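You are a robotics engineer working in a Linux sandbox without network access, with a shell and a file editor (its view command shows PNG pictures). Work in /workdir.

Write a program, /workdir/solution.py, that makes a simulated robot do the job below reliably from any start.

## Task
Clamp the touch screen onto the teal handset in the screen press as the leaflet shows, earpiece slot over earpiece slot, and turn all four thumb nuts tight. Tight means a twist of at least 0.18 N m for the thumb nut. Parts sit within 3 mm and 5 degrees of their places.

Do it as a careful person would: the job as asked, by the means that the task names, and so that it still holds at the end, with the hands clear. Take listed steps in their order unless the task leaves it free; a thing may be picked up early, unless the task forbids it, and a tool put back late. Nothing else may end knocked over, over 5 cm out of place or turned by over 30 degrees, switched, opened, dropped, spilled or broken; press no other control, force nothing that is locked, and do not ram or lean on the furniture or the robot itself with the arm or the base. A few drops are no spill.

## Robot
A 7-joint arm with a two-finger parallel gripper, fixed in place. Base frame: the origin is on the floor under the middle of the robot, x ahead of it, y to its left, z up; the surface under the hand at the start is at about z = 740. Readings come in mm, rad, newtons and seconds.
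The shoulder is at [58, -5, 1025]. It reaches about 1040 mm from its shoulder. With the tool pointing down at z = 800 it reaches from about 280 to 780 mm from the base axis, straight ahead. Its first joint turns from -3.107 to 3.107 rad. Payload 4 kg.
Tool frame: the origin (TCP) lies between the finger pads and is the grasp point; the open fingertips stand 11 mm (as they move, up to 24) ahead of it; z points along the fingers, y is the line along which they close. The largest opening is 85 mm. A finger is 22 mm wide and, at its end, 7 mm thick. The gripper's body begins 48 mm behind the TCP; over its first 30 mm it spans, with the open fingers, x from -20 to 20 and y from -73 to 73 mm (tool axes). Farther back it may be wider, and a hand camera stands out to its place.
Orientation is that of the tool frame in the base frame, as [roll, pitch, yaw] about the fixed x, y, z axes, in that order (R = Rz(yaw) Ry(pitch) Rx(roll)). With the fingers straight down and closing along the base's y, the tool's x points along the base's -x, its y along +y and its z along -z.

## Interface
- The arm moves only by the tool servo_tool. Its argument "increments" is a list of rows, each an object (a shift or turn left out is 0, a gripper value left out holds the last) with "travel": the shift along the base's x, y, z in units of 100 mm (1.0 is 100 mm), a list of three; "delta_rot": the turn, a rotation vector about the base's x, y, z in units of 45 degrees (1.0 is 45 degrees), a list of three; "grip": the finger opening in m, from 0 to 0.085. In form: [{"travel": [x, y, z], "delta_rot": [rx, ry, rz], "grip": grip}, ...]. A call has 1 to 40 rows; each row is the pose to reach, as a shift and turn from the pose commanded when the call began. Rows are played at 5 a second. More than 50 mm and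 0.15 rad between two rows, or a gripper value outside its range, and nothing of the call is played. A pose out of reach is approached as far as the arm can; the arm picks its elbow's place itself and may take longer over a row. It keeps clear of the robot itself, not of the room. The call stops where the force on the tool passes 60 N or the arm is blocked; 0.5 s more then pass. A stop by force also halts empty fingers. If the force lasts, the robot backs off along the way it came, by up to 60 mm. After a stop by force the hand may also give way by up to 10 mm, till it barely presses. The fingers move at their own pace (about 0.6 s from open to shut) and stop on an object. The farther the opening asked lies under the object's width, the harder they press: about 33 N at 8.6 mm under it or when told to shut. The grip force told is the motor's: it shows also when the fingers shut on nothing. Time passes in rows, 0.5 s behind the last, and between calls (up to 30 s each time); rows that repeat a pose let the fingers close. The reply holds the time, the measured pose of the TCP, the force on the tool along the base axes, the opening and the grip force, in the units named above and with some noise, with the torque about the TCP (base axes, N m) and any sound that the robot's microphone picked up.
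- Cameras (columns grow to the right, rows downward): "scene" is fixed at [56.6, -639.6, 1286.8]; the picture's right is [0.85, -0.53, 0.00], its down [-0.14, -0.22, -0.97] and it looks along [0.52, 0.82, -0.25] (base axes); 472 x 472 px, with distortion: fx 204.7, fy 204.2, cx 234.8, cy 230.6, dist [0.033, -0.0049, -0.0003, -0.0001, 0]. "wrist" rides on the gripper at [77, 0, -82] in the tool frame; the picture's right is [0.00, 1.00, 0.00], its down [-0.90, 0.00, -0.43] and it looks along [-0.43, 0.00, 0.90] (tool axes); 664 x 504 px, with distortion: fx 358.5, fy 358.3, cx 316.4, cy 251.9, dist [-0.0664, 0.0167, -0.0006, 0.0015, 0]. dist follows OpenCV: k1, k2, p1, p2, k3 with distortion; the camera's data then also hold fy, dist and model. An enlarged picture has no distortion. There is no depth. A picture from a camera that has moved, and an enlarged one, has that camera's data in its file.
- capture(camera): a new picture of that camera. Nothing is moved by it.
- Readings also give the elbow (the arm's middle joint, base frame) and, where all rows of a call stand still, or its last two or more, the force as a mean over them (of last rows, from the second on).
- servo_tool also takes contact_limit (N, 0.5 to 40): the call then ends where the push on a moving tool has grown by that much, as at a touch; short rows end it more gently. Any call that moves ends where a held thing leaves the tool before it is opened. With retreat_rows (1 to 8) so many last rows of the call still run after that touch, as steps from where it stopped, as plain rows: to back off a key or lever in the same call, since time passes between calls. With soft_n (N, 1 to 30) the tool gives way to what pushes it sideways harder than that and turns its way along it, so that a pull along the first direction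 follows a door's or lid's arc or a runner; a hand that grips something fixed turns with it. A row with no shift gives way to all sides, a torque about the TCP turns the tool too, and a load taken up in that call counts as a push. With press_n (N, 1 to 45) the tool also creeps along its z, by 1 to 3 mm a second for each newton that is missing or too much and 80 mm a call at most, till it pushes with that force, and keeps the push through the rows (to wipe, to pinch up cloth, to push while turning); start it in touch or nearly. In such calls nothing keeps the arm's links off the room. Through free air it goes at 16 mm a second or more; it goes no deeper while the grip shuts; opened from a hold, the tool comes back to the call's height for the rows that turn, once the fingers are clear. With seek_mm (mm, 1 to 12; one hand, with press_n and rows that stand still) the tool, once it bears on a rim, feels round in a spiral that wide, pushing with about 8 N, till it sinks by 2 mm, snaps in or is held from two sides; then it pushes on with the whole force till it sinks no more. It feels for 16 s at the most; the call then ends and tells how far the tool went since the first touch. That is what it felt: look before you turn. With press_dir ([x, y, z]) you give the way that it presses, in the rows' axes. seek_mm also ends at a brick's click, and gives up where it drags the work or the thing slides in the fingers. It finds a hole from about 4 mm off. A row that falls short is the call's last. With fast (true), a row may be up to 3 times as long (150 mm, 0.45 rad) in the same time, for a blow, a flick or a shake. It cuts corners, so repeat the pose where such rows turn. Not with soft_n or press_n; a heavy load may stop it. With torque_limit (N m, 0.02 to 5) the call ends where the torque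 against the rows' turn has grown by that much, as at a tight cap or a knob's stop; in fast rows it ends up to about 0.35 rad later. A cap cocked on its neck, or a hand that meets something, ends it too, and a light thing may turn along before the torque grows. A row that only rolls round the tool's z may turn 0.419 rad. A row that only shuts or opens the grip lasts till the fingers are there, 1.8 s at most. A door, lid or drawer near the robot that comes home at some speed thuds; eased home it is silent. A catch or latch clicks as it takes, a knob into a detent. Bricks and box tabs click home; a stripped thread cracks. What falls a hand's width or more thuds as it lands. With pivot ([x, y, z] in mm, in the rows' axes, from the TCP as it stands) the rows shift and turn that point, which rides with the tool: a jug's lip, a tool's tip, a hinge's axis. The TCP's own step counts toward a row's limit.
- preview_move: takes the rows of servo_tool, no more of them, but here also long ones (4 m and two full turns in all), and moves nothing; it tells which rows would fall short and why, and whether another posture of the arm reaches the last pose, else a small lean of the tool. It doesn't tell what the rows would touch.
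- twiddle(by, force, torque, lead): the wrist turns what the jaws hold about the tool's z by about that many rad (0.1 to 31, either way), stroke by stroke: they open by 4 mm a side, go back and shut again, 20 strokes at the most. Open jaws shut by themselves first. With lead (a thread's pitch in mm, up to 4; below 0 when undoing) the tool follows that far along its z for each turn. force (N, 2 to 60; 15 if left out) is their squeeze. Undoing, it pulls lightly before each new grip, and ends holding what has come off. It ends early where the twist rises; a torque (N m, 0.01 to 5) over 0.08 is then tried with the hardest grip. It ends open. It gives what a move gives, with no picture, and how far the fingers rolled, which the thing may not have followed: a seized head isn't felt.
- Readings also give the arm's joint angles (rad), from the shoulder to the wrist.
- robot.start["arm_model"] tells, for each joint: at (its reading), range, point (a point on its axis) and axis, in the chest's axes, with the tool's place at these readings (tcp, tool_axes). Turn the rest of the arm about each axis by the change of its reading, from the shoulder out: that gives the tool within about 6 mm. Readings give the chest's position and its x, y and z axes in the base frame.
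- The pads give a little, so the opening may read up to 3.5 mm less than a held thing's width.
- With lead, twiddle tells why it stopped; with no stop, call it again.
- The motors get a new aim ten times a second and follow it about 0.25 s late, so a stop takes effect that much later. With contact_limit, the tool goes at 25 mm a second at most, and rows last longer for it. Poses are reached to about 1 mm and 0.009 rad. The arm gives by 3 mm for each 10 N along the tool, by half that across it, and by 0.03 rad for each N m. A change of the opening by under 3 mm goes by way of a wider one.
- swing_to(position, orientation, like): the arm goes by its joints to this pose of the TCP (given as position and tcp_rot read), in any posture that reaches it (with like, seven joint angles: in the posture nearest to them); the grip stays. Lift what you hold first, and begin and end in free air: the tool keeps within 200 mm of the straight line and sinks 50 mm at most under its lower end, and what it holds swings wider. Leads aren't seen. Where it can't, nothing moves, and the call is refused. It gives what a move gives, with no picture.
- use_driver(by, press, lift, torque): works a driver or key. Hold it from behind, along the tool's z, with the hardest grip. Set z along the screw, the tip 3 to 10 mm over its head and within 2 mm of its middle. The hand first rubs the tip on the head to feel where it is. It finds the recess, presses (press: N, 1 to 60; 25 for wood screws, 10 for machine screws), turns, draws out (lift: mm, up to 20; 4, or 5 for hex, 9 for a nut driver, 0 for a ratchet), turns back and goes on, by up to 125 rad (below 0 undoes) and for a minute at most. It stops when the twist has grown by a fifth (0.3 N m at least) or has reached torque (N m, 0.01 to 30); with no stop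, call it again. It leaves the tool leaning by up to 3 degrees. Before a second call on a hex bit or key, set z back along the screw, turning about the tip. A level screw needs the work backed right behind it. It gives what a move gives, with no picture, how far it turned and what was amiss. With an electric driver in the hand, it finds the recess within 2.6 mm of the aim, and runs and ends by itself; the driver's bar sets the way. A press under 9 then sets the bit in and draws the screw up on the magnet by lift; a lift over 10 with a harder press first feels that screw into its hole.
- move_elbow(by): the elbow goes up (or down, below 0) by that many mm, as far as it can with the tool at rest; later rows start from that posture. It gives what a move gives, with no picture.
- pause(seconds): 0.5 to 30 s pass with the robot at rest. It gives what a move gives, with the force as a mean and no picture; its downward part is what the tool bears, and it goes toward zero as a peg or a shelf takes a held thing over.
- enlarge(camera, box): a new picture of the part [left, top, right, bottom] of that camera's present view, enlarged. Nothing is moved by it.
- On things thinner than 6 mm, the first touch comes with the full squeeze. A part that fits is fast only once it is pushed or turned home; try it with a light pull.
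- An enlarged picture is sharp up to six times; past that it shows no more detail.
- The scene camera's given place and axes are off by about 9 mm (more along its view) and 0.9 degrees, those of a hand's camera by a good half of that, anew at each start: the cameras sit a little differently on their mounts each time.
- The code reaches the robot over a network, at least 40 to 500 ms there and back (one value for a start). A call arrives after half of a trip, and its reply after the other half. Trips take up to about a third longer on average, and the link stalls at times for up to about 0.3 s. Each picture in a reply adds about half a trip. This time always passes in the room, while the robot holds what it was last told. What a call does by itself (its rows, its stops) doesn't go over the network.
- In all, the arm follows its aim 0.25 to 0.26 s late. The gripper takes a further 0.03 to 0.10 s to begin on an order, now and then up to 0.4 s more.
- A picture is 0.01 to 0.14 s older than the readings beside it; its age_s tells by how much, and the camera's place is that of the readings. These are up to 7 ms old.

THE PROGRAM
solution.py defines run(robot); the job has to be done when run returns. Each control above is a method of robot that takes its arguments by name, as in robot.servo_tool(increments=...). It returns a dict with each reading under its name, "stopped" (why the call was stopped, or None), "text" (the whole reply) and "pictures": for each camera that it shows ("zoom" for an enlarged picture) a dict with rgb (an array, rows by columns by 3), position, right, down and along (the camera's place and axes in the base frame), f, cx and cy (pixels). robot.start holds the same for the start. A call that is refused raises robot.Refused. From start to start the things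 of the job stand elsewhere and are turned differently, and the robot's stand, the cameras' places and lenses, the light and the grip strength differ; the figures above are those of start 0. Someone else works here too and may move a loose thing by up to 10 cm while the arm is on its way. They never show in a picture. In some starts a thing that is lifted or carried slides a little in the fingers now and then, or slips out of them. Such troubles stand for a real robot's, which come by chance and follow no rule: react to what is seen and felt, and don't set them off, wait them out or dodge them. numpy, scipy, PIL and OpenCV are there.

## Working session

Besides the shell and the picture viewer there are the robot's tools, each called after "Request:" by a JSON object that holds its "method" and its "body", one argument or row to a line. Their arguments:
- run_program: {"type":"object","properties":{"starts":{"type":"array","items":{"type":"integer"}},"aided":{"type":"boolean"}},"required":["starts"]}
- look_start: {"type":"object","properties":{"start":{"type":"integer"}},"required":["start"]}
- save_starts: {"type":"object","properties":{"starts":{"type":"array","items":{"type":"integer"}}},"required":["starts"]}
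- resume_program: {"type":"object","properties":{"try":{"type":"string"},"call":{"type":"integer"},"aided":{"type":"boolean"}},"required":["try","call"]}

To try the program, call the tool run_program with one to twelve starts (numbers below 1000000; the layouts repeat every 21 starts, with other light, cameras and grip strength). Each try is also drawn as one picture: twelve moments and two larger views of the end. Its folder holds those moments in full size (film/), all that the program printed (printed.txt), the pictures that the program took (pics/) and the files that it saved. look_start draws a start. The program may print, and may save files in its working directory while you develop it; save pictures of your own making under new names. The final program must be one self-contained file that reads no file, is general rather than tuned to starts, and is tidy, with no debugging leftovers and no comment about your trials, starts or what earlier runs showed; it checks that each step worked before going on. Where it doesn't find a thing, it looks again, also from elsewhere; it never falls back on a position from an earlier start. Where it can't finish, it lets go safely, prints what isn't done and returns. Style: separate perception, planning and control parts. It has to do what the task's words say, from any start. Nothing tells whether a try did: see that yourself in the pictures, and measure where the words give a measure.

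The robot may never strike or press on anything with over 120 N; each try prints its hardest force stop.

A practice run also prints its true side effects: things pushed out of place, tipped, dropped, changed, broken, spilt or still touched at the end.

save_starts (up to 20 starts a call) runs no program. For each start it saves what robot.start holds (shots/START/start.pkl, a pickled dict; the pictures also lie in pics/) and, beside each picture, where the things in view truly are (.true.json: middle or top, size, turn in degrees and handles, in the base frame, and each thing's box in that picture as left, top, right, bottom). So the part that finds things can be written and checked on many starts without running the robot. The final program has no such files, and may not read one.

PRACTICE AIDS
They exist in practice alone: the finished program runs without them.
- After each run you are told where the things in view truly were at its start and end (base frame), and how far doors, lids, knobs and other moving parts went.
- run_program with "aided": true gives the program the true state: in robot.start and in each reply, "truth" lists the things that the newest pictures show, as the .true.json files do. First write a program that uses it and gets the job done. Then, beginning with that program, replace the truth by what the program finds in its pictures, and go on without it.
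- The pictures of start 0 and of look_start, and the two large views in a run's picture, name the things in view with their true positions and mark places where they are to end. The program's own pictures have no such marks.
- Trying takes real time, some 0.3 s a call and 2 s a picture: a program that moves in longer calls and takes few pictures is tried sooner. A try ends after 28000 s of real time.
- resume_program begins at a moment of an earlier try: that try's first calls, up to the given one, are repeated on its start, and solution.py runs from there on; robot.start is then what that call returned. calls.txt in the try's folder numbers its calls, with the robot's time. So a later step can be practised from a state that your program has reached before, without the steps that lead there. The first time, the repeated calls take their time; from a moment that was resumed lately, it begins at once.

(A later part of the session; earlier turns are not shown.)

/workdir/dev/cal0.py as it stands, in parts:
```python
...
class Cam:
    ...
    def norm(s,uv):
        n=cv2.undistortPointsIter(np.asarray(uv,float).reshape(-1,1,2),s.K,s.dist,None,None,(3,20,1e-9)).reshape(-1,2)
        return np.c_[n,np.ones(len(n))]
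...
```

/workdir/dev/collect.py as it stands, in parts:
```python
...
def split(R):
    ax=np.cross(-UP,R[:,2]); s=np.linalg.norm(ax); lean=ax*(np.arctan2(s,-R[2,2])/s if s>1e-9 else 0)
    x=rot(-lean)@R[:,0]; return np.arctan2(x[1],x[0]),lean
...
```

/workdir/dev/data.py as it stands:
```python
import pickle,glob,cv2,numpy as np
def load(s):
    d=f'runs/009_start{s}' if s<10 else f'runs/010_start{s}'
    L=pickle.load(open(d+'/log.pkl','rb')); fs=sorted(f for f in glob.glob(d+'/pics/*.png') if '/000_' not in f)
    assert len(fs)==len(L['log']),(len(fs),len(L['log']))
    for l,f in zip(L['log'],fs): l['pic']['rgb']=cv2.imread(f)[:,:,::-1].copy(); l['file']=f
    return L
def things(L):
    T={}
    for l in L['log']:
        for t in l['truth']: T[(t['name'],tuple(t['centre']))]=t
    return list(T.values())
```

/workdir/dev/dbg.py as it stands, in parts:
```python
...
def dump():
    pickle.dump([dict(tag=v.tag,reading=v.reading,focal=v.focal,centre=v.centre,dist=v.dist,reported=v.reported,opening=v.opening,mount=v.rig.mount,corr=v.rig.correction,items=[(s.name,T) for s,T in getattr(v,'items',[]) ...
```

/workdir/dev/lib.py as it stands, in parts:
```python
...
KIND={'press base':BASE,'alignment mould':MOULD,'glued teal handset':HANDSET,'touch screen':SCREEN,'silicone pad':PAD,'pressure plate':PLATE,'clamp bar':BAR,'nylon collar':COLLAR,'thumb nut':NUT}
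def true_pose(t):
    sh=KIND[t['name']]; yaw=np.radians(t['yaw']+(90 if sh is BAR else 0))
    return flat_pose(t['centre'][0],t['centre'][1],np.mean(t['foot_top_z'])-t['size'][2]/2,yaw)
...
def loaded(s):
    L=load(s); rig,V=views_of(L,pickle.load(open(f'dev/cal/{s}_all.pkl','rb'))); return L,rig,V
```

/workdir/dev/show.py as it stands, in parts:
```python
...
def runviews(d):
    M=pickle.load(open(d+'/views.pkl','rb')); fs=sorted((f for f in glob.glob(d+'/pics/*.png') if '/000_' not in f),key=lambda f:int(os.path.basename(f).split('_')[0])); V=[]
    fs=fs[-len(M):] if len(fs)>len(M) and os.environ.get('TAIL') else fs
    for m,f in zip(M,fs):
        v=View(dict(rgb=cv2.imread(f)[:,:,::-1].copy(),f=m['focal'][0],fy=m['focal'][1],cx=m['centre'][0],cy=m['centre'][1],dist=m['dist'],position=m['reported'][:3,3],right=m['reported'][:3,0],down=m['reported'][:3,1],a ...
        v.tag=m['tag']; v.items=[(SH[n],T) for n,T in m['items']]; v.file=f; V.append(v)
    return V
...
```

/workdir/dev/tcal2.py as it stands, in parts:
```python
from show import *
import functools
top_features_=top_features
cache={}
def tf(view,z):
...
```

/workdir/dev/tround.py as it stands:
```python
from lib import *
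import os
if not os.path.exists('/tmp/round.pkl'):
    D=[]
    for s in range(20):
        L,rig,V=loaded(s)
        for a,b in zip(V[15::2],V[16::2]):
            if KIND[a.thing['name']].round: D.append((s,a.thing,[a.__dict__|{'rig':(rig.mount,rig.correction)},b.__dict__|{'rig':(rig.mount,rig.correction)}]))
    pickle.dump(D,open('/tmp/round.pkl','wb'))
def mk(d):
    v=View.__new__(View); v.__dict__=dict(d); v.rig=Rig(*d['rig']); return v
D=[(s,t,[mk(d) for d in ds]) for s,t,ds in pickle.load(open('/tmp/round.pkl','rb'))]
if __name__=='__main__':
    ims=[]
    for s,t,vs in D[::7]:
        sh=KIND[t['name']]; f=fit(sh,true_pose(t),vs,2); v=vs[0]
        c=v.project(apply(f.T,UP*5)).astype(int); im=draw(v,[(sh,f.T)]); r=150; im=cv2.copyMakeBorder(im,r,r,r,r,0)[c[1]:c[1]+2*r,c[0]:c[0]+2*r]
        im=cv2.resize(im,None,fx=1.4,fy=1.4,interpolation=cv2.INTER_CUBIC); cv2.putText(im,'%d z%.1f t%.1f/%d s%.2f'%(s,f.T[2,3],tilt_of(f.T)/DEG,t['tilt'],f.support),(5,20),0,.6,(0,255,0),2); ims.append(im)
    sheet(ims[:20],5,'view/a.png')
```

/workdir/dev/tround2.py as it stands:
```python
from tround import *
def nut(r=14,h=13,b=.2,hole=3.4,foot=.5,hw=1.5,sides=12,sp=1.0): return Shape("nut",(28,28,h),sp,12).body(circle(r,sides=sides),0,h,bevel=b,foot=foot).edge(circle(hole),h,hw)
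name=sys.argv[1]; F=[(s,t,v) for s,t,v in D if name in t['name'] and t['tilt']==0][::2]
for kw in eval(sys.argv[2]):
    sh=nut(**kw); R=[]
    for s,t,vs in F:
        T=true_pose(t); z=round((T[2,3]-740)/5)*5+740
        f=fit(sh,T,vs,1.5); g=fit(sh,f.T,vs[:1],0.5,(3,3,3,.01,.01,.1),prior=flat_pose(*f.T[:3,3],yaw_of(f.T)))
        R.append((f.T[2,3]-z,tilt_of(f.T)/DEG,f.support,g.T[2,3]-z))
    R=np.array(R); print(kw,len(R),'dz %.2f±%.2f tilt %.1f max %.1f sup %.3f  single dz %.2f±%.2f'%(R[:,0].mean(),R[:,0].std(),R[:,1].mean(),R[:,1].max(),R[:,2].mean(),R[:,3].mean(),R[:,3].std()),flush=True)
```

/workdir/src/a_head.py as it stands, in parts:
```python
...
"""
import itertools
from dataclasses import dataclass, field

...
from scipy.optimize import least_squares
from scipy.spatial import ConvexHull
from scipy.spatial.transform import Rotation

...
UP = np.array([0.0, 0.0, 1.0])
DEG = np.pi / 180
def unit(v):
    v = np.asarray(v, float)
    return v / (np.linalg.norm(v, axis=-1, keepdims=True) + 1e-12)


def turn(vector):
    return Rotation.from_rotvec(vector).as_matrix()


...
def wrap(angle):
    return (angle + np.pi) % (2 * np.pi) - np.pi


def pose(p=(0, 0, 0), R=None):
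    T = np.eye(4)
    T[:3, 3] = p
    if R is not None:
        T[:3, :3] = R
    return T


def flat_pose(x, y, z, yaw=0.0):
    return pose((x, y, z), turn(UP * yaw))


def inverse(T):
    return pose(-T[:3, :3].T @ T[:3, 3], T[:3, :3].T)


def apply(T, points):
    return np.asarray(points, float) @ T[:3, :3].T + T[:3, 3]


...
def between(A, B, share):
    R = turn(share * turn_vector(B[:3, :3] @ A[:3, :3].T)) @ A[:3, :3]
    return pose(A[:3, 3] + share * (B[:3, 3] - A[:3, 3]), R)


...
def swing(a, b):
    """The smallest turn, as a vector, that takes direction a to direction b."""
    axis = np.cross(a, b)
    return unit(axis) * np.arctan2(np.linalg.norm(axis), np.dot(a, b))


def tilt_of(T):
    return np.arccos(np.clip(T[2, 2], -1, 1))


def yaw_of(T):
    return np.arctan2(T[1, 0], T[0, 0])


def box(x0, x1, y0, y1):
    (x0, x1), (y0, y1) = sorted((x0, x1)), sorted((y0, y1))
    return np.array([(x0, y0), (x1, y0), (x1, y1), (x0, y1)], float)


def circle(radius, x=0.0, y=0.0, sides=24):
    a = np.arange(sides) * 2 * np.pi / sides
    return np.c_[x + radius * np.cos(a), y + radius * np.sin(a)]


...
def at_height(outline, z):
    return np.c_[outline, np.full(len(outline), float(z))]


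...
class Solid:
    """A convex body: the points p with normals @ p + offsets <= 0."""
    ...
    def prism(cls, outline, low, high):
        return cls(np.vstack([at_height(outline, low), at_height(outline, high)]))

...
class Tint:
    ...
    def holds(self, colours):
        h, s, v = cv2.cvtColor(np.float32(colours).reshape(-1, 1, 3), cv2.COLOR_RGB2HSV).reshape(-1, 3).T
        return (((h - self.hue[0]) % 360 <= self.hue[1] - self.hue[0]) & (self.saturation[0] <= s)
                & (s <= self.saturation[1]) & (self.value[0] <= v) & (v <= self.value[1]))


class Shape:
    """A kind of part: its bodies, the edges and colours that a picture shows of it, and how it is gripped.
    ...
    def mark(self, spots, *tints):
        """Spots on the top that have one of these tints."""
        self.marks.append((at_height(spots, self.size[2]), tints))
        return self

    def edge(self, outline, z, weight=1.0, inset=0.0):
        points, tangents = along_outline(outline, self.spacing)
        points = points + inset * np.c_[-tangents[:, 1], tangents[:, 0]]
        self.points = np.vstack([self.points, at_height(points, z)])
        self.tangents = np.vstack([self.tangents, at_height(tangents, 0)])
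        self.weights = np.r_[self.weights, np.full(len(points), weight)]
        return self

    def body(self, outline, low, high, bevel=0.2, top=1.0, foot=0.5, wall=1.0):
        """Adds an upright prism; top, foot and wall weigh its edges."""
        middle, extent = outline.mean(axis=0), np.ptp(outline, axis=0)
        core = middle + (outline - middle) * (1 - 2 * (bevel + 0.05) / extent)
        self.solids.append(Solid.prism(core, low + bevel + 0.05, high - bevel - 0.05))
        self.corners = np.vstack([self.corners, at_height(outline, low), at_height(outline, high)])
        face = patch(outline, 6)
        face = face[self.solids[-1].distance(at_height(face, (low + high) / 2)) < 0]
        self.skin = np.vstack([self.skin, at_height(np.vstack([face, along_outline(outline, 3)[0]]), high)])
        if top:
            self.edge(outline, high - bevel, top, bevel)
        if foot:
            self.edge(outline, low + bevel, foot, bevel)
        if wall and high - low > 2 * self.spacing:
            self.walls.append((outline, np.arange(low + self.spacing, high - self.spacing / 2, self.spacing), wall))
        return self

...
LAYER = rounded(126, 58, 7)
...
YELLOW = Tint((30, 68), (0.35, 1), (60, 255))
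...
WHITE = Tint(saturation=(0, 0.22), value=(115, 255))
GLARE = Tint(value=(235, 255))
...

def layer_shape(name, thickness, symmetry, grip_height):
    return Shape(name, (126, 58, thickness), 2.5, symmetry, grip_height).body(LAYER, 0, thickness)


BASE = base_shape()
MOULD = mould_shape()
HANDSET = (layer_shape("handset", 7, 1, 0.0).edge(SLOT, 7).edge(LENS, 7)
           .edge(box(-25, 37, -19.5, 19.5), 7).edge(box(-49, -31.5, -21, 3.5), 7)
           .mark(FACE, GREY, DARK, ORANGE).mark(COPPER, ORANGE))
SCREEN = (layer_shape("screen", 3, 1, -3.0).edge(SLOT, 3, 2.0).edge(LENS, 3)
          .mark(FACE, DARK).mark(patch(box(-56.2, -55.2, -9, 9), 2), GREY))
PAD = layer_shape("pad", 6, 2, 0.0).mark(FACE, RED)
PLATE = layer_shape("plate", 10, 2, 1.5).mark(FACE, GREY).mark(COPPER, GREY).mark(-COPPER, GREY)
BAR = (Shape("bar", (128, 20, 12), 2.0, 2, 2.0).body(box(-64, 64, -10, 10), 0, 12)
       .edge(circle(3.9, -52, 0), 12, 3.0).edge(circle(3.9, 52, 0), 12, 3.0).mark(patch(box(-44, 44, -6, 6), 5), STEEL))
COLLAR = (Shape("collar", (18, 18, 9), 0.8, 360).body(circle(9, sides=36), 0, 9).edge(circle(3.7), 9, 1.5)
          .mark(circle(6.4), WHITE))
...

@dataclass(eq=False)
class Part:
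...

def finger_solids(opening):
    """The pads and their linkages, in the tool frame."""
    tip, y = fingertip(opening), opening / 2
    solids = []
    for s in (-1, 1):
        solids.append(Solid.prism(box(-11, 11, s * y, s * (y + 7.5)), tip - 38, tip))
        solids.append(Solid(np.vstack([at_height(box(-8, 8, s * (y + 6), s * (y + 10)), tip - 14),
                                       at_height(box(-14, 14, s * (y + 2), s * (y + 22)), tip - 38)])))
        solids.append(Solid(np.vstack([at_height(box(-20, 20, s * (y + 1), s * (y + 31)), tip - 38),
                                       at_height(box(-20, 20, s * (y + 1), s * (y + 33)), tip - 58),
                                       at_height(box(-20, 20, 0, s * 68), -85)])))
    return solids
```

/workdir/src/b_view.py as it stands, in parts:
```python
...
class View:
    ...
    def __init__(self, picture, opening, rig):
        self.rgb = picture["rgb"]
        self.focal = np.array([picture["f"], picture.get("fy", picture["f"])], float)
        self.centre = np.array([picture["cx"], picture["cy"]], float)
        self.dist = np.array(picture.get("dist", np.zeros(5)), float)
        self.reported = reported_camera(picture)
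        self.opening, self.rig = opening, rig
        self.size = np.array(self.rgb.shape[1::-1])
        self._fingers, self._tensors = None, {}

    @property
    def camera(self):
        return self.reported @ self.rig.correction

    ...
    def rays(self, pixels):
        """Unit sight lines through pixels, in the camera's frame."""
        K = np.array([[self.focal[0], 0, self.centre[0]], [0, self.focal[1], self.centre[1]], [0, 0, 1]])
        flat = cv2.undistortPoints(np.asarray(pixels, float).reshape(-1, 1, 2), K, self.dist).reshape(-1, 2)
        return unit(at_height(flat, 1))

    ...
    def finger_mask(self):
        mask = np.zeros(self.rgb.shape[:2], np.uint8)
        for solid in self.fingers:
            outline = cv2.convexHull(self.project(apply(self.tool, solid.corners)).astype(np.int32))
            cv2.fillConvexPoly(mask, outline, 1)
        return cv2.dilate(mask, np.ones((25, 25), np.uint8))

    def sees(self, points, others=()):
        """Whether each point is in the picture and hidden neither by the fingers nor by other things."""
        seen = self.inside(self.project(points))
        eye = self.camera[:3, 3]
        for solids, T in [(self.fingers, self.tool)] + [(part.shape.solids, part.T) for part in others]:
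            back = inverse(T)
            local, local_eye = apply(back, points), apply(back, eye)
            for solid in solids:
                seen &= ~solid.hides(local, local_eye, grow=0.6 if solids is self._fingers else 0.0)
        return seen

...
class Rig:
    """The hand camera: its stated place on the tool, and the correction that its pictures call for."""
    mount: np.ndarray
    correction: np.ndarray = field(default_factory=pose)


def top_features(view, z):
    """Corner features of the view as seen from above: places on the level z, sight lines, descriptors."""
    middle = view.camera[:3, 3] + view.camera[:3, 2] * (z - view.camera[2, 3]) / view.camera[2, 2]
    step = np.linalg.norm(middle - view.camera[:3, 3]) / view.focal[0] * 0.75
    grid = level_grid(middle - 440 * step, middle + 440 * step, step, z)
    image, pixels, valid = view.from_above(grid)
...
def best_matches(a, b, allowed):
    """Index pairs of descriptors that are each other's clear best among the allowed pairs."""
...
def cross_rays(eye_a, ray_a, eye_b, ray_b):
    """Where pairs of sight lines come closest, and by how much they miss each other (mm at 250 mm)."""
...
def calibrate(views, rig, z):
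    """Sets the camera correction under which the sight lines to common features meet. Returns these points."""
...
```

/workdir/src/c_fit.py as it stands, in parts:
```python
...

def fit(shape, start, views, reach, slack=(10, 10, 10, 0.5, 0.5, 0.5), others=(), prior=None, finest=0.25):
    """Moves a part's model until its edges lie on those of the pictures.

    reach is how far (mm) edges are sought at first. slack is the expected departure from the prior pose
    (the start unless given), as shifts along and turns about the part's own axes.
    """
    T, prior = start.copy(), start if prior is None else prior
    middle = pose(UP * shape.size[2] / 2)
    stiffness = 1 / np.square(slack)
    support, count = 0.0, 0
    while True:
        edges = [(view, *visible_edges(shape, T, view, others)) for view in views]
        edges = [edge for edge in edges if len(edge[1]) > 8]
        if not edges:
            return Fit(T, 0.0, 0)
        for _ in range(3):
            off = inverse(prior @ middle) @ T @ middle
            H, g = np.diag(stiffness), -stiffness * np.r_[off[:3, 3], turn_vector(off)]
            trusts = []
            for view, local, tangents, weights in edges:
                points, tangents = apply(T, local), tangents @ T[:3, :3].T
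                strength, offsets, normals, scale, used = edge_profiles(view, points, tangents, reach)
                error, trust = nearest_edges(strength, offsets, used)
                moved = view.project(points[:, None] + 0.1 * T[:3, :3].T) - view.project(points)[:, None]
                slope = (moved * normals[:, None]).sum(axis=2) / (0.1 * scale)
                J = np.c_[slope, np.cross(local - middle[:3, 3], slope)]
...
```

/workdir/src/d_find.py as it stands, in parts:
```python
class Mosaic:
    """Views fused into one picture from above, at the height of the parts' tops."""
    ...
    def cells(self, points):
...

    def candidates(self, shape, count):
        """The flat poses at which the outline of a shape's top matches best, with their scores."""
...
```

```bash
cd /workdir && python3 - <<'E'
s=open('dev/tround2.py').read()
s=s.replace("name=sys.argv[1]","""def nut2(r=14,hi=12.4,lo=.6,ins=.7,wi=0,hole=3.25,hz=13,hw=1.5,foot=.5):
    s=Shape("nut",(28,28,13),1.,12).body(circle(r,sides=12),lo,hi,bevel=0,foot=foot).edge(circle(hole),hz,hw)
    return s.edge(circle(r,sides=12),13,wi,ins) if wi else s
name=sys.argv[1]""").replace("sh=nut(**kw)","sh=nut2(**kw) if name=='nut' else nut(**kw)")
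open('dev/tround2.py','w').write(s)
E
export OMP_NUM_THREADS=1; python3 dev/tround2.py nut "[dict(r=r,hi=hi,lo=lo) for r in (13.9,14.0,14.1) for hi,lo in ((12.4,.6),(13,.6),(13,1.2),(13.4,1),(12.4,1.2))]" > /tmp/a.txt & (python3 dev/tround2.py collar "[dict(r=r,b=b,h=9,hole=o,sides=36,sp=.8) for r,b,o in ((9,0,3.6),(9.05,0.05,3.6),(9.1,.1,3.6),(9,0,3.5))]"; python3 dev/tround2.py nut "[dict(wi=w,ins=i,hi=hi) for w in (.3,1) for i,hi in ((.5,12.5),(.7,12.3),(1,12))]+[dict(hw=4),dict(hw=.5),dict(foot=1.5)]") > /tmp/b.txt; wait; cat /tmp/a.txt /tmp/b.txt
```

```text
{'r': 13.9, 'hi': 12.4, 'lo': 0.6} 32 dz 0.98±0.55 tilt 2.6 max 5.8 sup 0.699  single dz 1.58±0.76
{'r': 13.9, 'hi': 13, 'lo': 0.6} 32 dz 0.64±0.53 tilt 2.9 max 6.4 sup 0.691  single dz 0.92±0.66
{'r': 13.9, 'hi': 13, 'lo': 1.2} 32 dz 0.62±0.48 tilt 2.5 max 5.7 sup 0.697  single dz 0.95±0.65
{'r': 13.9, 'hi': 13.4, 'lo': 1} 32 dz 0.21±0.57 tilt 2.9 max 5.8 sup 0.686  single dz 0.45±0.73
{'r': 13.9, 'hi': 12.4, 'lo': 1.2} 32 dz 1.03±0.55 tilt 2.3 max 4.9 sup 0.707  single dz 1.62±0.74
{'r': 14.0, 'hi': 12.4, 'lo': 0.6} 32 dz 0.85±0.52 tilt 1.6 max 5.5 sup 0.693  single dz 0.40±0.54
{'r': 14.0, 'hi': 13, 'lo': 0.6} 32 dz 0.48±0.58 tilt 1.7 max 5.5 sup 0.687  single dz -0.28±0.69
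{'r': 14.0, 'hi': 13, 'lo': 1.2} 32 dz 0.48±0.52 tilt 1.5 max 5.9 sup 0.692  single dz -0.21±0.60
{'r': 14.0, 'hi': 13.4, 'lo': 1} 32 dz 0.06±0.61 tilt 2.4 max 5.4 sup 0.670  single dz -0.80±0.84
{'r': 14.0, 'hi': 12.4, 'lo': 1.2} 32 dz 0.88±0.48 tilt 1.6 max 4.0 sup 0.697  single dz 0.46±0.49
{'r': 14.1, 'hi': 12.4, 'lo': 0.6} 32 dz 0.79±0.56 tilt 1.6 max 4.3 sup 0.664  single dz -0.90±0.79
{'r': 14.1, 'hi': 13, 'lo': 0.6} 32 dz 0.39±0.57 tilt 1.9 max 4.4 sup 0.655  single dz -1.39±0.53
{'r': 14.1, 'hi': 13, 'lo': 1.2} 32 dz 0.38±0.57 tilt 1.7 max 4.2 sup 0.664  single dz -1.43±0.60
{'r': 14.1, 'hi': 13.4, 'lo': 1} 32 dz -0.14±0.52 tilt 2.2 max 6.5 sup 0.635  single dz -1.94±0.68
{'r': 14.1, 'hi': 12.4, 'lo': 1.2} 32 dz 0.78±0.53 tilt 1.7 max 4.1 sup 0.669  single dz -0.88±0.75
{'r': 9, 'b': 0, 'h': 9, 'hole': 3.6, 'sides': 36, 'sp': 0.8} 38 dz 0.52±0.47 tilt 0.4 max 1.2 sup 0.770  single dz 0.10±0.43
{'r': 9.05, 'b': 0.05, 'h': 9, 'hole': 3.6, 'sides': 36, 'sp': 0.8} 38 dz 0.54±0.47 tilt 0.4 max 0.9 sup 0.768  single dz -0.00±0.43
{'r': 9.1, 'b': 0.1, 'h': 9, 'hole': 3.6, 'sides': 36, 'sp': 0.8} 38 dz 0.57±0.47 tilt 0.4 max 0.8 sup 0.765  single dz -0.08±0.45
{'r': 9, 'b': 0, 'h': 9, 'hole': 3.5, 'sides': 36, 'sp': 0.8} 38 dz 0.53±0.47 tilt 0.5 max 1.1 sup 0.771  single dz 0.40±0.44
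{'wi': 0.3, 'ins': 0.5, 'hi': 12.5} 32 dz 0.86±0.51 tilt 1.8 max 5.5 sup 0.684  single dz 0.43±0.47
{'wi': 0.3, 'ins': 0.7, 'hi': 12.3} 32 dz 0.95±0.51 tilt 1.7 max 5.6 sup 0.680  single dz 0.68±0.49
{'wi': 0.3, 'ins': 1, 'hi': 12} 32 dz 1.15±0.51 tilt 2.1 max 6.0 sup 0.645  single dz 1.09±0.47
{'wi': 1, 'ins': 0.5, 'hi': 12.5} 32 dz 0.99±0.49 tilt 2.1 max 5.8 sup 0.675  single dz 0.92±0.38
{'wi': 1, 'ins': 0.7, 'hi': 12.3} 32 dz 1.08±0.56 tilt 2.1 max 6.4 sup 0.665  single dz 1.18±0.61
{'wi': 1, 'ins': 1, 'hi': 12} 32 dz 1.27±0.55 tilt 2.9 max 6.6 sup 0.587  single dz 1.88±0.52
{'hw': 4} 32 dz 0.80±0.53 tilt 1.8 max 5.1 sup 0.707  single dz 0.40±0.67
{'hw': 0.5} 32 dz 0.94±0.54 tilt 2.0 max 5.5 sup 0.683  single dz 0.31±0.68
{'foot': 1.5} 32 dz 0.87±0.64 tilt 3.8 max 12.1 sup 0.631  single dz -0.46±1.16
```

```bash
cd /workdir && python3 - <<'E'
s=open('src/a_head.py').read()
a=s.index('COLLAR = '); b=s.index('@dataclass(eq=False)')
s=s[:a]+'''COLLAR = (Shape("collar", (18, 18, 9), 0.8, 360).body(circle(9, sides=36), 0, 9, bevel=0)
          .edge(circle(3.55), 9, 1.5).mark(circle(6.4), WHITE))
NUT = (Shape("nut", (28, 28, 13), 1.0, 12, 2.0, 27.2).body(circle(14, sides=12), 1.0, 12.7, bevel=0, foot=0.4)
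       .edge(circle(3.25), 13, 2.0).mark(circle(9), YELLOW, GLARE))


'''+s[b:]
open('src/a_head.py','w').write(s)
E
cat > dev/tlong.py <<'E'
from lib import *
src=open('src/a_head.py').read()
var={}
for b in eval(sys.argv[1]):
    g={}; exec(src.replace('bevel=0.2,','bevel=%s,'%b),g); var[b]=g
import collections; R=collections.defaultdict(list)
for s in range(0,20,2):
    L,rig,V=loaded(s)
    for a,c in zip(V[15::2],V[16::2]):
        t=a.thing
        if KIND[t['name']].round or t['tilt'] or 'base' in t['name']: continue
        for b,g in var.items():
            sh=g[KIND[t['name']].name.upper()]; T=true_pose(t); z=min((740,745,753),key=lambda z:abs(z-T[2,3]))
            f=fit(sh,T,[a,c],1.5); h=fit(sh,f.T,[a],0.5,(3,3,3,.002,.1,.1))
            R[sh.name,b].append((f.T[2,3]-z,tilt_of(f.T)/DEG,f.support,h.T[2,3]-f.T[2,3],tilt_of(h.T)/DEG))
for k in sorted(R):
    r=np.array(R[k]); print(k,len(r),'dz %.2f±%.2f tilt max %.1f sup %.3f single-two %.2f±%.2f tilt %.1f'%(r[:,0].mean(),r[:,0].std(),r[:,1].max(),r[:,2].mean(),r[:,3].mean(),r[:,3].std(),r[:,4].max()))
E
export OMP_NUM_THREADS=1; python3 dev/tlong.py "(0,0.1)" > /tmp/a.txt & python3 dev/tlong.py "(0.2,0.35)" > /tmp/b.txt; wait; sort /tmp/a.txt /tmp/b.txt
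```

```text
('bar', 0) 17 dz 0.24±0.34 tilt max 9.8 sup 0.573 single-two -1.18±0.79 tilt 9.8
('bar', 0.1) 17 dz 0.34±0.31 tilt max 9.0 sup 0.607 single-two -0.64±0.69 tilt 9.1
('bar', 0.2) 17 dz 0.36±0.30 tilt max 4.0 sup 0.624 single-two -0.22±0.46 tilt 4.0
('bar', 0.35) 17 dz 0.53±0.28 tilt max 3.4 sup 0.602 single-two 0.63±0.81 tilt 3.4
('handset', 0) 10 dz -0.10±0.39 tilt max 1.2 sup 0.622 single-two -0.48±0.21 tilt 1.1
('handset', 0.1) 10 dz 0.11±0.40 tilt max 0.9 sup 0.653 single-two -0.32±0.18 tilt 1.0
('handset', 0.2) 10 dz 0.33±0.40 tilt max 0.7 sup 0.664 single-two -0.15±0.15 tilt 0.9
('handset', 0.35) 10 dz 0.67±0.41 tilt max 0.4 sup 0.640 single-two 0.03±0.16 tilt 0.9
('mould', 0) 8 dz 0.53±0.45 tilt max 0.5 sup 0.626 single-two 0.06±0.30 tilt 0.7
('mould', 0.1) 8 dz 0.81±0.49 tilt max 0.5 sup 0.616 single-two 0.25±0.19 tilt 0.8
('mould', 0.2) 8 dz 1.05±0.46 tilt max 0.4 sup 0.592 single-two 0.46±0.22 tilt 0.8
('mould', 0.35) 8 dz 1.39±0.44 tilt max 0.4 sup 0.544 single-two 0.93±0.34 tilt 1.0
('pad', 0) 10 dz 0.23±0.39 tilt max 0.9 sup 0.719 single-two 0.48±0.44 tilt 0.8
('pad', 0.1) 10 dz 0.56±0.39 tilt max 0.7 sup 0.700 single-two 0.82±0.45 tilt 0.7
('pad', 0.2) 10 dz 0.88±0.38 tilt max 0.7 sup 0.662 single-two 1.20±0.47 tilt 1.0
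('pad', 0.35) 10 dz 1.32±0.41 tilt max 3.6 sup 0.593 single-two 1.87±0.55 tilt 3.6
('plate', 0) 10 dz 0.13±0.43 tilt max 0.5 sup 0.771 single-two -0.14±0.24 tilt 0.6
('plate', 0.1) 10 dz 0.45±0.43 tilt max 0.5 sup 0.775 single-two 0.19±0.26 tilt 0.7
('plate', 0.2) 10 dz 0.77±0.43 tilt max 0.8 sup 0.751 single-two 0.50±0.30 tilt 1.0
('plate', 0.35) 10 dz 1.26±0.44 tilt max 1.4 sup 0.676 single-two 1.02±0.41 tilt 1.5
('screen', 0) 10 dz -0.27±0.32 tilt max 1.2 sup 0.551 single-two -0.47±0.22 tilt 1.1
('screen', 0.1) 10 dz -0.05±0.32 tilt max 1.6 sup 0.568 single-two -0.39±0.23 tilt 1.6
('screen', 0.2) 10 dz 0.17±0.32 tilt max 1.6 sup 0.577 single-two -0.28±0.20 tilt 1.6
('screen', 0.35) 10 dz 0.49±0.33 tilt max 1.8 sup 0.586 single-two -0.19±0.19 tilt 2.1
```

```bash
cd /workdir && python3 - <<'E'
s=open('src/a_head.py').read()
s=s.replace("def body(self, outline, low, high, bevel=0.2,","def body(self, outline, low, high, bevel=0.0,")
s=s.replace("0, 9, bevel=0)","0, 9)").replace("12.7, bevel=0, foot","12.7, foot")
s=s.replace('''def layer_shape(name, thickness, symmetry, grip_height):
    return Shape(name, (126, 58, thickness), 2.5, symmetry, grip_height).body(LAYER, 0, thickness)''','''def layer_shape(name, thickness, symmetry, grip_height, bevel=0.0):
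    return Shape(name, (126, 58, thickness), 2.5, symmetry, grip_height).body(LAYER, 0, thickness, bevel)''')
s=s.replace('layer_shape("handset", 7, 1, 0.0)','layer_shape("handset", 7, 1, 0.0, 0.25)').replace('layer_shape("screen", 3, 1, -3.0)','layer_shape("screen", 3, 1, -3.0, 0.3)')
s=s.replace(".body(box(-64, 64, -10, 10), 0, 12)",".body(box(-64, 64, -10, 10), 0, 12, 0.25)")
open('src/a_head.py','w').write(s)
E
sed -n '/^BASE = /,/^def fingertip/p' src/a_head.py; ls src; cat > dev/ttab.py <<'E'
from lib import *
from show import runviews
for s in map(int,sys.argv[1:]):
    V=runviews(f'runs/012_start{s}'); rig=Rig(V[0].rig.mount)
    for v in V: v.rig=rig
    P=calibrate(V,rig,740); pickle.dump(P,open(f'/tmp/pts{s}.pkl','wb'))
    print(s,len(P),np.histogram(P[:,2],np.arange(730,766,1.))[0])
E
export OMP_NUM_THREADS=1; python3 dev/ttab.py 0 2 4 > /tmp/a.txt & python3 dev/ttab.py 11 13 19; wait; cat /tmp/a.txt
```

```text
BASE = base_shape()
MOULD = mould_shape()
HANDSET = (layer_shape("handset", 7, 1, 0.0, 0.25).edge(SLOT, 7).edge(LENS, 7)
           .edge(box(-25, 37, -19.5, 19.5), 7).edge(box(-49, -31.5, -21, 3.5), 7)
           .mark(FACE, GREY, DARK, ORANGE).mark(COPPER, ORANGE))
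SCREEN = (layer_shape("screen", 3, 1, -3.0, 0.3).edge(SLOT, 3, 2.0).edge(LENS, 3)
          .mark(FACE, DARK).mark(patch(box(-56.2, -55.2, -9, 9), 2), GREY))
PAD = layer_shape("pad", 6, 2, 0.0).mark(FACE, RED)
PLATE = layer_shape("plate", 10, 2, 1.5).mark(FACE, GREY).mark(COPPER, GREY).mark(-COPPER, GREY)
BAR = (Shape("bar", (128, 20, 12), 2.0, 2, 2.0).body(box(-64, 64, -10, 10), 0, 12, 0.25)
       .edge(circle(3.9, -52, 0), 12, 3.0).edge(circle(3.9, 52, 0), 12, 3.0).mark(patch(box(-44, 44, -6, 6), 5), STEEL))
COLLAR = (Shape("collar", (18, 18, 9), 0.8, 360).body(circle(9, sides=36), 0, 9)
          .edge(circle(3.55), 9, 1.5).mark(circle(6.4), WHITE))
NUT = (Shape("nut", (28, 28, 13), 1.0, 12, 2.0, 27.2).body(circle(14, sides=12), 1.0, 12.7, foot=0.4)
       .edge(circle(3.25), 13, 2.0).mark(circle(9), YELLOW, GLARE))


@dataclass(eq=False)
class Part:
    shape: Shape
    T: np.ndarray

    @property
    def middle(self):
        return apply(self.T, UP * self.shape.size[2] / 2)

    @property
    def corners(self):
        return apply(self.T, self.shape.corners)

    @property
    def skin(self):
        return apply(self.T, self.shape.skin)


def fingertip(opening):
a_head.py
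b_view.py
c_fit.py
d_find.py
e_know.py
m_kin.py
s_arm.py
11 6440 [   3    4    8    9   24   24   39   87  244 1345 1943  474  148   97  184  588  137   42   23   22   24   45   61   80   71   71  209   69   47   55   95   39   14
   13    9]
13 4164 [   1    3    3    2    4    7   12   17   53  301  611  239   65   78  306 1188  367   88   65  122   36   21   41   71   26   29   65   68   61   36   40   33    8
    7    0]
19 6336 [   7    5    6    5   12   13   20   62  129  681 1224  305  125  135  556 1592  232   59   63   56   39   70  147  110   99   74   85   54   33   49   43   17   24
    3    9]
0 6861 [   4    4    2    6   10   12   27   51  171 1074 2930  670  143   76  116  276   75   25   30   33   27   68   66   49   37   80  375  119   21   20   56   24   25
   16    8]
2 4401 [   3    4    5    5   11   13   23   49   97  500 1217  331  122   97  306  714  133   45   55   44   32   44   66   70   49   58   64   53   24   25   30   18    9
    8    4]
4 2971 [  0   3   2   0   5   2   7   8  38 190 418  63  39  68 510 837 141  30  42  23  11  10   9  34  41  38  86  79  57  40  35  11  16   6   3]
```

```bash
cd /workdir && python3 - <<'E'
s=open('src/a_head.py').read()
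s=s.replace("import itertools\n","import functools\nimport itertools\n").replace("from scipy.spatial import ConvexHull\n","from scipy.spatial import ConvexHull, KDTree\n")
s=s.replace('''def tilt_of(T):''','''def turned_about(T, point, vector):
    R = turn(vector)
    return pose(point + R @ (T[:3, 3] - point), R @ T[:3, :3])


def spun(T, angle):
    """A pose turned about its own z."""
    return T @ flat_pose(0, 0, 0, angle)


def tilt_of(T):''')
s=s.replace('''def finger_solids(opening):
    """The pads and their linkages, in the tool frame."""''','''@functools.lru_cache(maxsize=None)
def finger_solids(opening):
    """The pads and their linkages, in the tool frame."""''')
s+='''

PALM = [Solid.prism(box(-20, 20, -73, 73), -90, -48), Solid.prism(circle(48, sides=8), -300, -76),
        Solid.prism(box(20, 100, -45, 45), -125, -68)]


def hand_solids(opening):
    return finger_solids(round(opening, 1)) + PALM


def hand_corners(opening):
    return np.vstack([solid.corners for solid in hand_solids(opening)])
'''
open('src/a_head.py','w').write(s)

s=open('src/b_view.py').read()
s=s.replace('''        self._fingers, self._tensors = None, {}
''','''        self.fingers, self._tensors = finger_solids(round(opening, 1)), {}
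''').replace("        self.opening, self.rig = opening, rig\n","        self.rig = rig\n")
s=s.replace('''    @property
    def fingers(self):
        if self._fingers is None:
            self._fingers = finger_solids(self.opening)
        return self._fingers

''','').replace("solids is self._fingers","solids is self.fingers")
s=s.replace('''    correction: np.ndarray = field(default_factory=pose)
''','''    correction: np.ndarray = field(default_factory=pose)
    samples: int = 0

    def note(self, mount):
        """Averages the stated place over the readings."""
        self.samples += 1
        self.mount = between(self.mount, mount, 1 / self.samples)
''')
s+='''

def table_height(points, expected):
    """The lowest level near the expected one that many of the points lie on."""
    levels = expected + np.arange(-20, 20, 0.5)
    counts = (np.abs(points[:, 2, None] - levels) < 1).sum(axis=0)
    level = levels[np.argmax(counts >= 0.3 * counts.max())]
    return float(np.median(points[np.abs(points[:, 2] - level - 0.5) < 2, 2]))


@dataclass
class Leaflet:
    """The sheet that stands at the back. Its x points into it and its y along its foot."""
    T: np.ndarray
    half_width: float

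    def intrusion(self, points):
        """How far the deepest of the points lies behind the sheet; below 0 in front of it or beside it."""
        local = apply(inverse(self.T), points)
        return np.max(local[..., 0] - 2 * np.maximum(np.abs(local[..., 1]) - self.half_width, 0))


def find_leaflet(views, table):
    """Fits a leaning plane to the features that stand well over the table in a row of views. None without one."""
    sift, features, points = cv2.SIFT_create(contrastThreshold=0.015), [], [np.zeros((0, 3))]
    for view in views:
        found, descriptors = sift.detectAndCompute(cv2.cvtColor(view.rgb, cv2.COLOR_RGB2GRAY), 1 - view.finger_mask())
        if len(found) > 1:
            features.append((view.camera[:3, 3], view.rays([k.pt for k in found]) @ view.camera[:3, :3].T, descriptors))
    for (eye_a, rays_a, a), (eye_b, rays_b, b) in zip(features, features[1:]):
        i, j = best_matches(a, b, np.abs(unit(np.cross(eye_b - eye_a, rays_a)) @ rays_b.T) < 0.005)
        points.append(cross_rays(eye_a, rays_a[i], eye_b, rays_b[j])[0])
    points = np.vstack(points)
    points = points[(points[:, 2] > table + 20) & (points[:, 2] < table + 260)]
    if len(points) < 15:
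        return None
    sheet = points[:0]
    for yaw, lean in itertools.product(np.arange(-90, 135) * DEG, np.arange(10, 41, 5) * DEG):
        depth = points @ turn(UP * yaw) @ [np.cos(lean), 0, -np.sin(lean)]
        near = np.abs(depth[:, None] - depth) < 3.5
        sheet = max(sheet, points[near[near.sum(axis=1).argmax()]], key=len)
    if len(sheet) < 15:
        return None
    middle = sheet.mean(axis=0)
    normal = np.linalg.svd(sheet - middle)[2][2]
    normal *= np.sign(normal[:2] @ middle[:2])
    along = unit(np.cross(UP, normal))
    left, right = np.percentile((sheet - middle) @ along, (4, 96))
    return Leaflet(pose(middle + along * (left + right) / 2, np.c_[normal, along, np.cross(normal, along)]),
                   min((right - left) / 2 + 70, 250))
'''
open('src/b_view.py','w').write(s)

s=open('src/c_fit.py').read()
s=s.replace('''def fit(shape, start, views, reach, slack=(10, 10, 10, 0.5, 0.5, 0.5), others=(), prior=None, finest=0.25):
    """Moves a part's model until its edges lie on those of the pictures.

    reach is how far (mm) edges are sought at first. slack is the expected departure from the prior pose
    (the start unless given), as shifts along and turns about the part's own axes.
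    """
    T, prior = start.copy(), start if prior is None else prior
    middle = pose(UP * shape.size[2] / 2)
    stiffness = 1 / np.square(slack)
''','''def fit(shape, start, views, reach, slack=(10, 10, 10, 0.5, 0.5, 0.5), others=(), axes=None, finest=0.25):
    """Moves a part's model until its edges lie on those of the pictures.

    reach is how far (mm) edges are sought at first. slack is the expected departure from the start,
    as shifts along and turns about the given axes, or the part's own.
    """
    T, middle = start.copy(), pose(UP * shape.size[2] / 2)
    frame = np.kron(np.eye(2), np.eye(3) if axes is None else start[:3, :3].T @ axes)
    stiffness = frame / np.square(slack) @ frame.T
''').replace("off = inverse(prior @ middle) @ T @ middle","off = inverse(start @ middle) @ T @ middle").replace("H, g = np.diag(stiffness), -stiffness * np.r_","H, g = stiffness, -stiffness @ np.r_")
open('src/c_fit.py','w').write(s)
E
cat > src/e_know.py <<'E'


def share_of(tints, colours):
    return np.any([tint.holds(colours) for tint in tints], axis=0).mean()


def likeness(shape, T, views, others=()):
    """How well the views show a part's colours at a pose, from 0 to 1."""
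    shares = []
    for spots, tints in shape.marks:
        spots = apply(T, spots)
        colours = np.vstack([view.colours(spots[view.sees(spots, others)]) for view in views])
        if len(colours) > 4:
            shares.append(share_of(tints, colours))
    return np.prod(shares) if shares else 0.0


def best_views(part, views, count):
    """The views that show a part whole, from near and from above."""
    def merit(view):
        sight = view.camera[:3, 3] - part.middle
        return view.sees(part.corners).mean() ** 3 * sight[2] ** 2 / np.linalg.norm(sight) ** 3

    ranked = sorted(((merit(view), k) for k, view in enumerate(views)), reverse=True)
    return [views[k] for score, k in ranked[:count] if score > 0.15 * ranked[0][0]]


def postures(part):
    """Poses to start a fit from: the believed one, end for end if that shows, and tipped over an edge."""
    shape, T = part.shape, part.T
    level = turned_about(T, part.middle, swing(T[:3, 2], UP))
    if shape.round:
        tips = at_height(circle(28 * DEG, sides=6), 0)
    else:
        tips = [20 * DEG * level[:3, 0], -20 * DEG * level[:3, 0]] if shape is BAR else []
    starts = [T, spun(T, np.pi)] if shape.symmetry == 1 or shape is BASE else [T]
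    return starts + [level] * int(tilt_of(T) > 3 * DEG) + [turned_about(level, part.middle, tip) for tip in tips]


def steadied(part):
    """The pose without a slight tilt that a picture can't tell from lying flat."""
    shape, T = part.shape, part.T
    if shape.round and tilt_of(T) < 8 * DEG:
        return turned_about(T, apply(T, UP * shape.size[2]), swing(T[:3, 2], UP))
    if shape is BAR and abs(T[2, 1]) < np.sin(8 * DEG):
        return turned_about(T, apply(T, UP * shape.size[2]), swing(T[:3, 1], unit(np.cross(UP, T[:3, 0]))))
    return T


@dataclass
class Sighting:
    part: Part
    support: float
    likeness: float

    @property
    def merit(self):
        return self.support * min(1.0, 0.3 + self.likeness)

    @property
    def sure(self):
        return self.support > 0.42 and self.likeness > 0.3


def sight(shape, start, views, others, reach, **options):
    result = fit(shape, start, views, reach, others=others, **options)
    return Sighting(Part(shape, result.T), result.support, likeness(shape, result.T, views, others))


def examine(part, views, others):
    """How a part lies, from close views of the place where it is believed to be."""
    best = max((sight(part.shape, start, views, others, 3.5) for start in postures(part)), key=lambda s: s.merit)
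    best = max(best, sight(part.shape, best.part.T, views, others, 1.5), key=lambda s: s.merit)
    best.part.T = steadied(best.part)
    return best


def coincide(a, b):
    """Whether two sightings claim the same surface."""
    return any(np.mean(KDTree(p.skin).query(q.skin)[0] < 6) > 0.3 for p, q in ((a, b), (b, a)))


def candidate_sightings(shape, mosaic, views, others):
    spots, tints = shape.marks[0]
    for T, score in mosaic.candidates(shape, 25 if shape.round else 6):
        if score > 0.2 and share_of(tints, mosaic.colour[mosaic.cells(apply(T, spots))]) > 0.3:
            part = Part(shape, T)
            near, beside = best_views(part, views, 5), neighbours(part, others)
            if near:
                yield max((sight(shape, start, near, beside, 5, slack=(6, 6, 10, 0.2, 0.2, 0.2), finest=0.6)
                           for start in postures(part)[:1 + (shape.symmetry == 1 or shape is BASE)]),
                          key=lambda s: s.merit)


def neighbours(part, parts):
    return [other for other in parts if other is not part
            and np.linalg.norm(other.middle - part.middle) < other.shape.radius + part.shape.radius + 90]


@dataclass
class Bench:
    """What is known of the workplace."""
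    table: float
    leaflet: Leaflet
    mosaic: Mosaic
    base: Part = None
    loose: list = field(default_factory=list)
    built: list = field(default_factory=list)  # parts in the press, with poses in the base's frame
    floor_plan: Solid = None  # the part of the table that is known to be there

    @property
    def press(self):
        if self.base is None:
            return []
        return [self.base] + [Part(part.shape, self.base.T @ part.T) for part in self.built]

    @property
    def parts(self):
        return self.press + self.loose

    def intrusion(self, points):
        return -np.inf if self.leaflet is None else self.leaflet.intrusion(points)

    def recognise(self, wanted, mosaics, views):
        """The parts that best explain the views: at most the wanted number of each shape, the surest first."""
        known, found = self.parts, []
        sightings = [s for shape in wanted for mosaic in mosaics for s in candidate_sightings(shape, mosaic, views, known)]
        for sighting in sorted(sightings, key=lambda s: -s.merit):
            part = sighting.part
            if (sighting.merit > (0.25 if part.shape.round else 0.34) and sighting.likeness > 0.3
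                    and sum(other.shape is part.shape for other in found) < wanted[part.shape]
                    and part.T[2, 3] > self.table - 8 and self.intrusion(part.middle) < -8
                    and not any(coincide(part, other) for other in neighbours(part, known + found))):
                found.append(part)
        return found
E
cat > dev/tbench.py <<'E'
from lib import *
from show import runviews
WANT={BASE:1,MOULD:1,HANDSET:1,SCREEN:1,PAD:1,PLATE:1,BAR:2,COLLAR:4,NUT:4}
for s in map(int,sys.argv[1:]):
    L,rig,V=loaded(s%100); C=V[15:]; B=V[6:12]; S=V[:12]
    if s>=100:
        S=runviews(f'runs/012_start{s-100}'); B=[v for v in S if v.tag=='B']
        for v in S: v.rig.correction=pickle.load(open(f'dev/cal/{s-100}_ABCO.pkl','rb'))
    t0=time.process_time(); lf=find_leaflet(B,740); t1=time.process_time(); M=Mosaic(S,(-130,-380),(950,950),755); t2=time.process_time()
    b=Bench(740.3,lf,M); P=b.recognise(WANT,[M],S); t3=time.process_time(); out=[]; TH=[t for t in things(L) if t['name'] in KIND]; E=[]
    for p in P:
        tr=[t for t in TH if KIND[t['name']] is p.shape and np.linalg.norm(p.middle[:2]-t['centre'][:2])<8]
        if not tr: out.append('FALSE %s %s'%(p.shape.name,p.middle)); continue
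        t=tr[0]; vs=[v for v in C if v.thing['name']==t['name'] and v.thing['centre']==t['centre']]
        if vs:
            e=examine(p,vs,neighbours(p,P)); p.T=e.part.T
            E.append((p.shape.name,e.support,e.likeness,tilt_of(p.T)/DEG,t['tilt'],wrap(yaw_of(p.T)-yaw_of(true_pose(t)))/DEG,*(p.middle-t['centre'])[:2]))
    print(s,len(P),out,'half %.0f'%lf.half_width,'t %.1f %.1f %.1f %.1f'%(t1-t0,t2-t1,t3-t2,time.process_time()-t3),flush=True)
    pickle.dump(dict(parts=[(p.shape.name,p.T) for p in P],leaf=(lf.T,lf.half_width),mos=M.__dict__,E=E),open(f'/tmp/bench{s}.pkl','wb'))
E
export OMP_NUM_THREADS=1; python3 dev/tbench.py 0 1 2 3 4 5 6 7 8 9 100 > /tmp/a.txt 2>&1 & python3 dev/tbench.py 10 11 12 13 14 15 16 17 18 19 119 > /tmp/b.txt 2>&1; wait; cat /tmp/a.txt /tmp/b.txt
```

```text
Traceback (most recent call last):
  File "/workdir/dev/tbench.py", line 18, in <module>
    print(s,len(P),out,'half %.0f'%lf.half_width,'t %.1f %.1f %.1f %.1f'%(t1-t0,t2-t1,t3-t2,time.process_time()-t3),flush=True)
                                   ^^^^^^^^^^^^^
AttributeError: 'NoneType' object has no attribute 'half_width'
10 16 [] half 250 t 0.9 2.3 21.2 10.2
11 16 [] half 226 t 0.7 1.9 17.4 8.6
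Traceback (most recent call last):
  File "/workdir/dev/tbench.py", line 18, in <module>
    print(s,len(P),out,'half %.0f'%lf.half_width,'t %.1f %.1f %.1f %.1f'%(t1-t0,t2-t1,t3-t2,time.process_time()-t3),flush=True)
                                   ^^^^^^^^^^^^^
AttributeError: 'NoneType' object has no attribute 'half_width'
```

```bash
cd /workdir && export OMP_NUM_THREADS=1; sed -i "s/'half %.0f'%lf.half_width/lf and 'half %.0f'%lf.half_width/; s/leaf=(lf.T,lf.half_width)/leaf=lf and (lf.T,lf.half_width)/" dev/tbench.py; python3 dev/tbench.py 100 102 104 0 1 2 3 4 5 6 7 8 > /tmp/a.txt 2>&1 & python3 dev/tbench.py 111 113 119 9 12 13 14 15 16 17 18 19 > /tmp/b.txt 2>&1; wait; cat /tmp/a.txt /tmp/b.txt
```

```text
100 16 [] half 240 t 1.3 5.1 23.3 9.8
102 16 [] half 250 t 1.0 4.6 26.9 11.4
104 16 [] half 217 t 0.9 5.5 25.3 11.1
0 16 [] None t 0.9 2.4 20.5 10.8
1 16 [] half 250 t 0.9 2.3 22.0 10.8
2 16 [] half 241 t 0.9 2.3 20.6 11.9
3 16 [] half 232 t 0.7 2.3 22.0 9.1
4 16 [] None t 0.6 2.0 22.5 10.2
5 16 [] half 223 t 0.9 2.4 25.3 11.8
6 16 [] half 250 t 0.7 2.3 23.4 10.3
7 16 [] half 220 t 0.7 2.1 20.9 10.9
8 16 [] half 234 t 0.6 1.9 18.8 9.8
111 16 [] half 241 t 1.3 5.2 26.6 12.1
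113 16 [] half 231 t 0.8 4.9 25.4 11.0
119 16 [] half 243 t 1.1 5.3 25.8 11.9
9 16 [] half 232 t 0.8 2.5 20.5 11.6
12 16 [] None t 0.8 2.3 23.1 12.9
13 16 [] half 250 t 0.8 2.4 21.3 12.2
14 16 [] half 250 t 0.9 2.4 24.5 10.5
15 16 [] half 250 t 0.8 2.1 19.7 12.3
16 16 [] half 224 t 0.9 2.4 23.0 12.1
17 16 [] half 220 t 0.9 2.6 20.8 10.5
18 16 [] half 250 t 0.9 2.4 20.0 9.9
19 16 [] half 250 t 0.8 2.3 24.0 10.4
```

```bash
cd /workdir && export OMP_NUM_THREADS=1; python3 - <<'E'
import pickle,numpy as np
np.set_printoptions(suppress=True,precision=2,linewidth=170)
E=[(s,)+e for s in range(20) for e in pickle.load(open(f'/tmp/bench{s}.pkl','rb'))['E']]
for n in 'base mould handset screen pad plate bar collar nut'.split():
    a=np.array([e[2:] for e in E if e[1]==n]); ss=np.array([e[0] for e in E if e[1]==n])
    print(n,len(a),'sup min %.2f lik min %.2f'%(a[:,0].min(),a[:,1].min()),'tilt err max %.1f'%np.abs(a[:,2]-a[:,3]).max(),'yaw',np.abs(a[:,4]).max().round(1),'xy',np.abs(a[:,5:]).max().round(1))
    for s,r in zip(ss,a):
        if abs(r[2]-r[3])>3 or r[1]<0.6 or r[0]<0.48: print('     ',s,r)
E
```

```text
base 20 sup min 0.55 lik min 0.55 tilt err max 0.5 yaw 0.5 xy 1.3
      5 [ 0.61  0.55  0.32  0.   -0.05  0.2   0.37]
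mould 20 sup min 0.52 lik min 1.00 tilt err max 2.6 yaw 180.0 xy 1.4
handset 20 sup min 0.58 lik min 1.00 tilt err max 0.9 yaw 0.6 xy 1.3
screen 20 sup min 0.53 lik min 0.84 tilt err max 2.3 yaw 0.6 xy 1.1
pad 20 sup min 0.56 lik min 1.00 tilt err max 4.9 yaw 180.0 xy 1.3
      0 [  0.56   1.     4.85   0.   179.96   0.38   0.29]
      1 [   0.6     1.      4.14    0.   -179.83    0.36   -1.23]
      9 [  0.63   1.     4.35   0.   179.88  -0.11  -0.46]
plate 20 sup min 0.66 lik min 1.00 tilt err max 1.0 yaw 179.9 xy 1.5
bar 40 sup min 0.44 lik min 1.00 tilt err max 4.1 yaw 180.0 xy 1.4
      6 [  0.44   1.     0.21   0.   179.98   0.01  -0.71]
      17 [  0.61   1.     2.86   7.   179.28  -0.22   1.37]
collar 80 sup min 0.68 lik min 1.00 tilt err max 1.0 yaw 168.9 xy 1.3
nut 80 sup min 0.46 lik min 0.50 tilt err max 36.0 yaw 179.9 xy 2.2
      0 [  0.76   0.5    0.     0.   -30.67   0.13   0.14]
      2 [   0.71    1.      0.      4.   -179.93   -0.52   -0.22]
      10 [  0.46   1.     0.    36.   -32.8   -1.09   2.15]
      17 [  0.63   1.    10.13   0.   -29.05  -0.65   1.55]
      18 [  0.74   1.     0.     4.   119.63  -0.45   0.04]
      19 [  0.73   0.94   0.     4.   179.7   -0.62  -0.34]
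```

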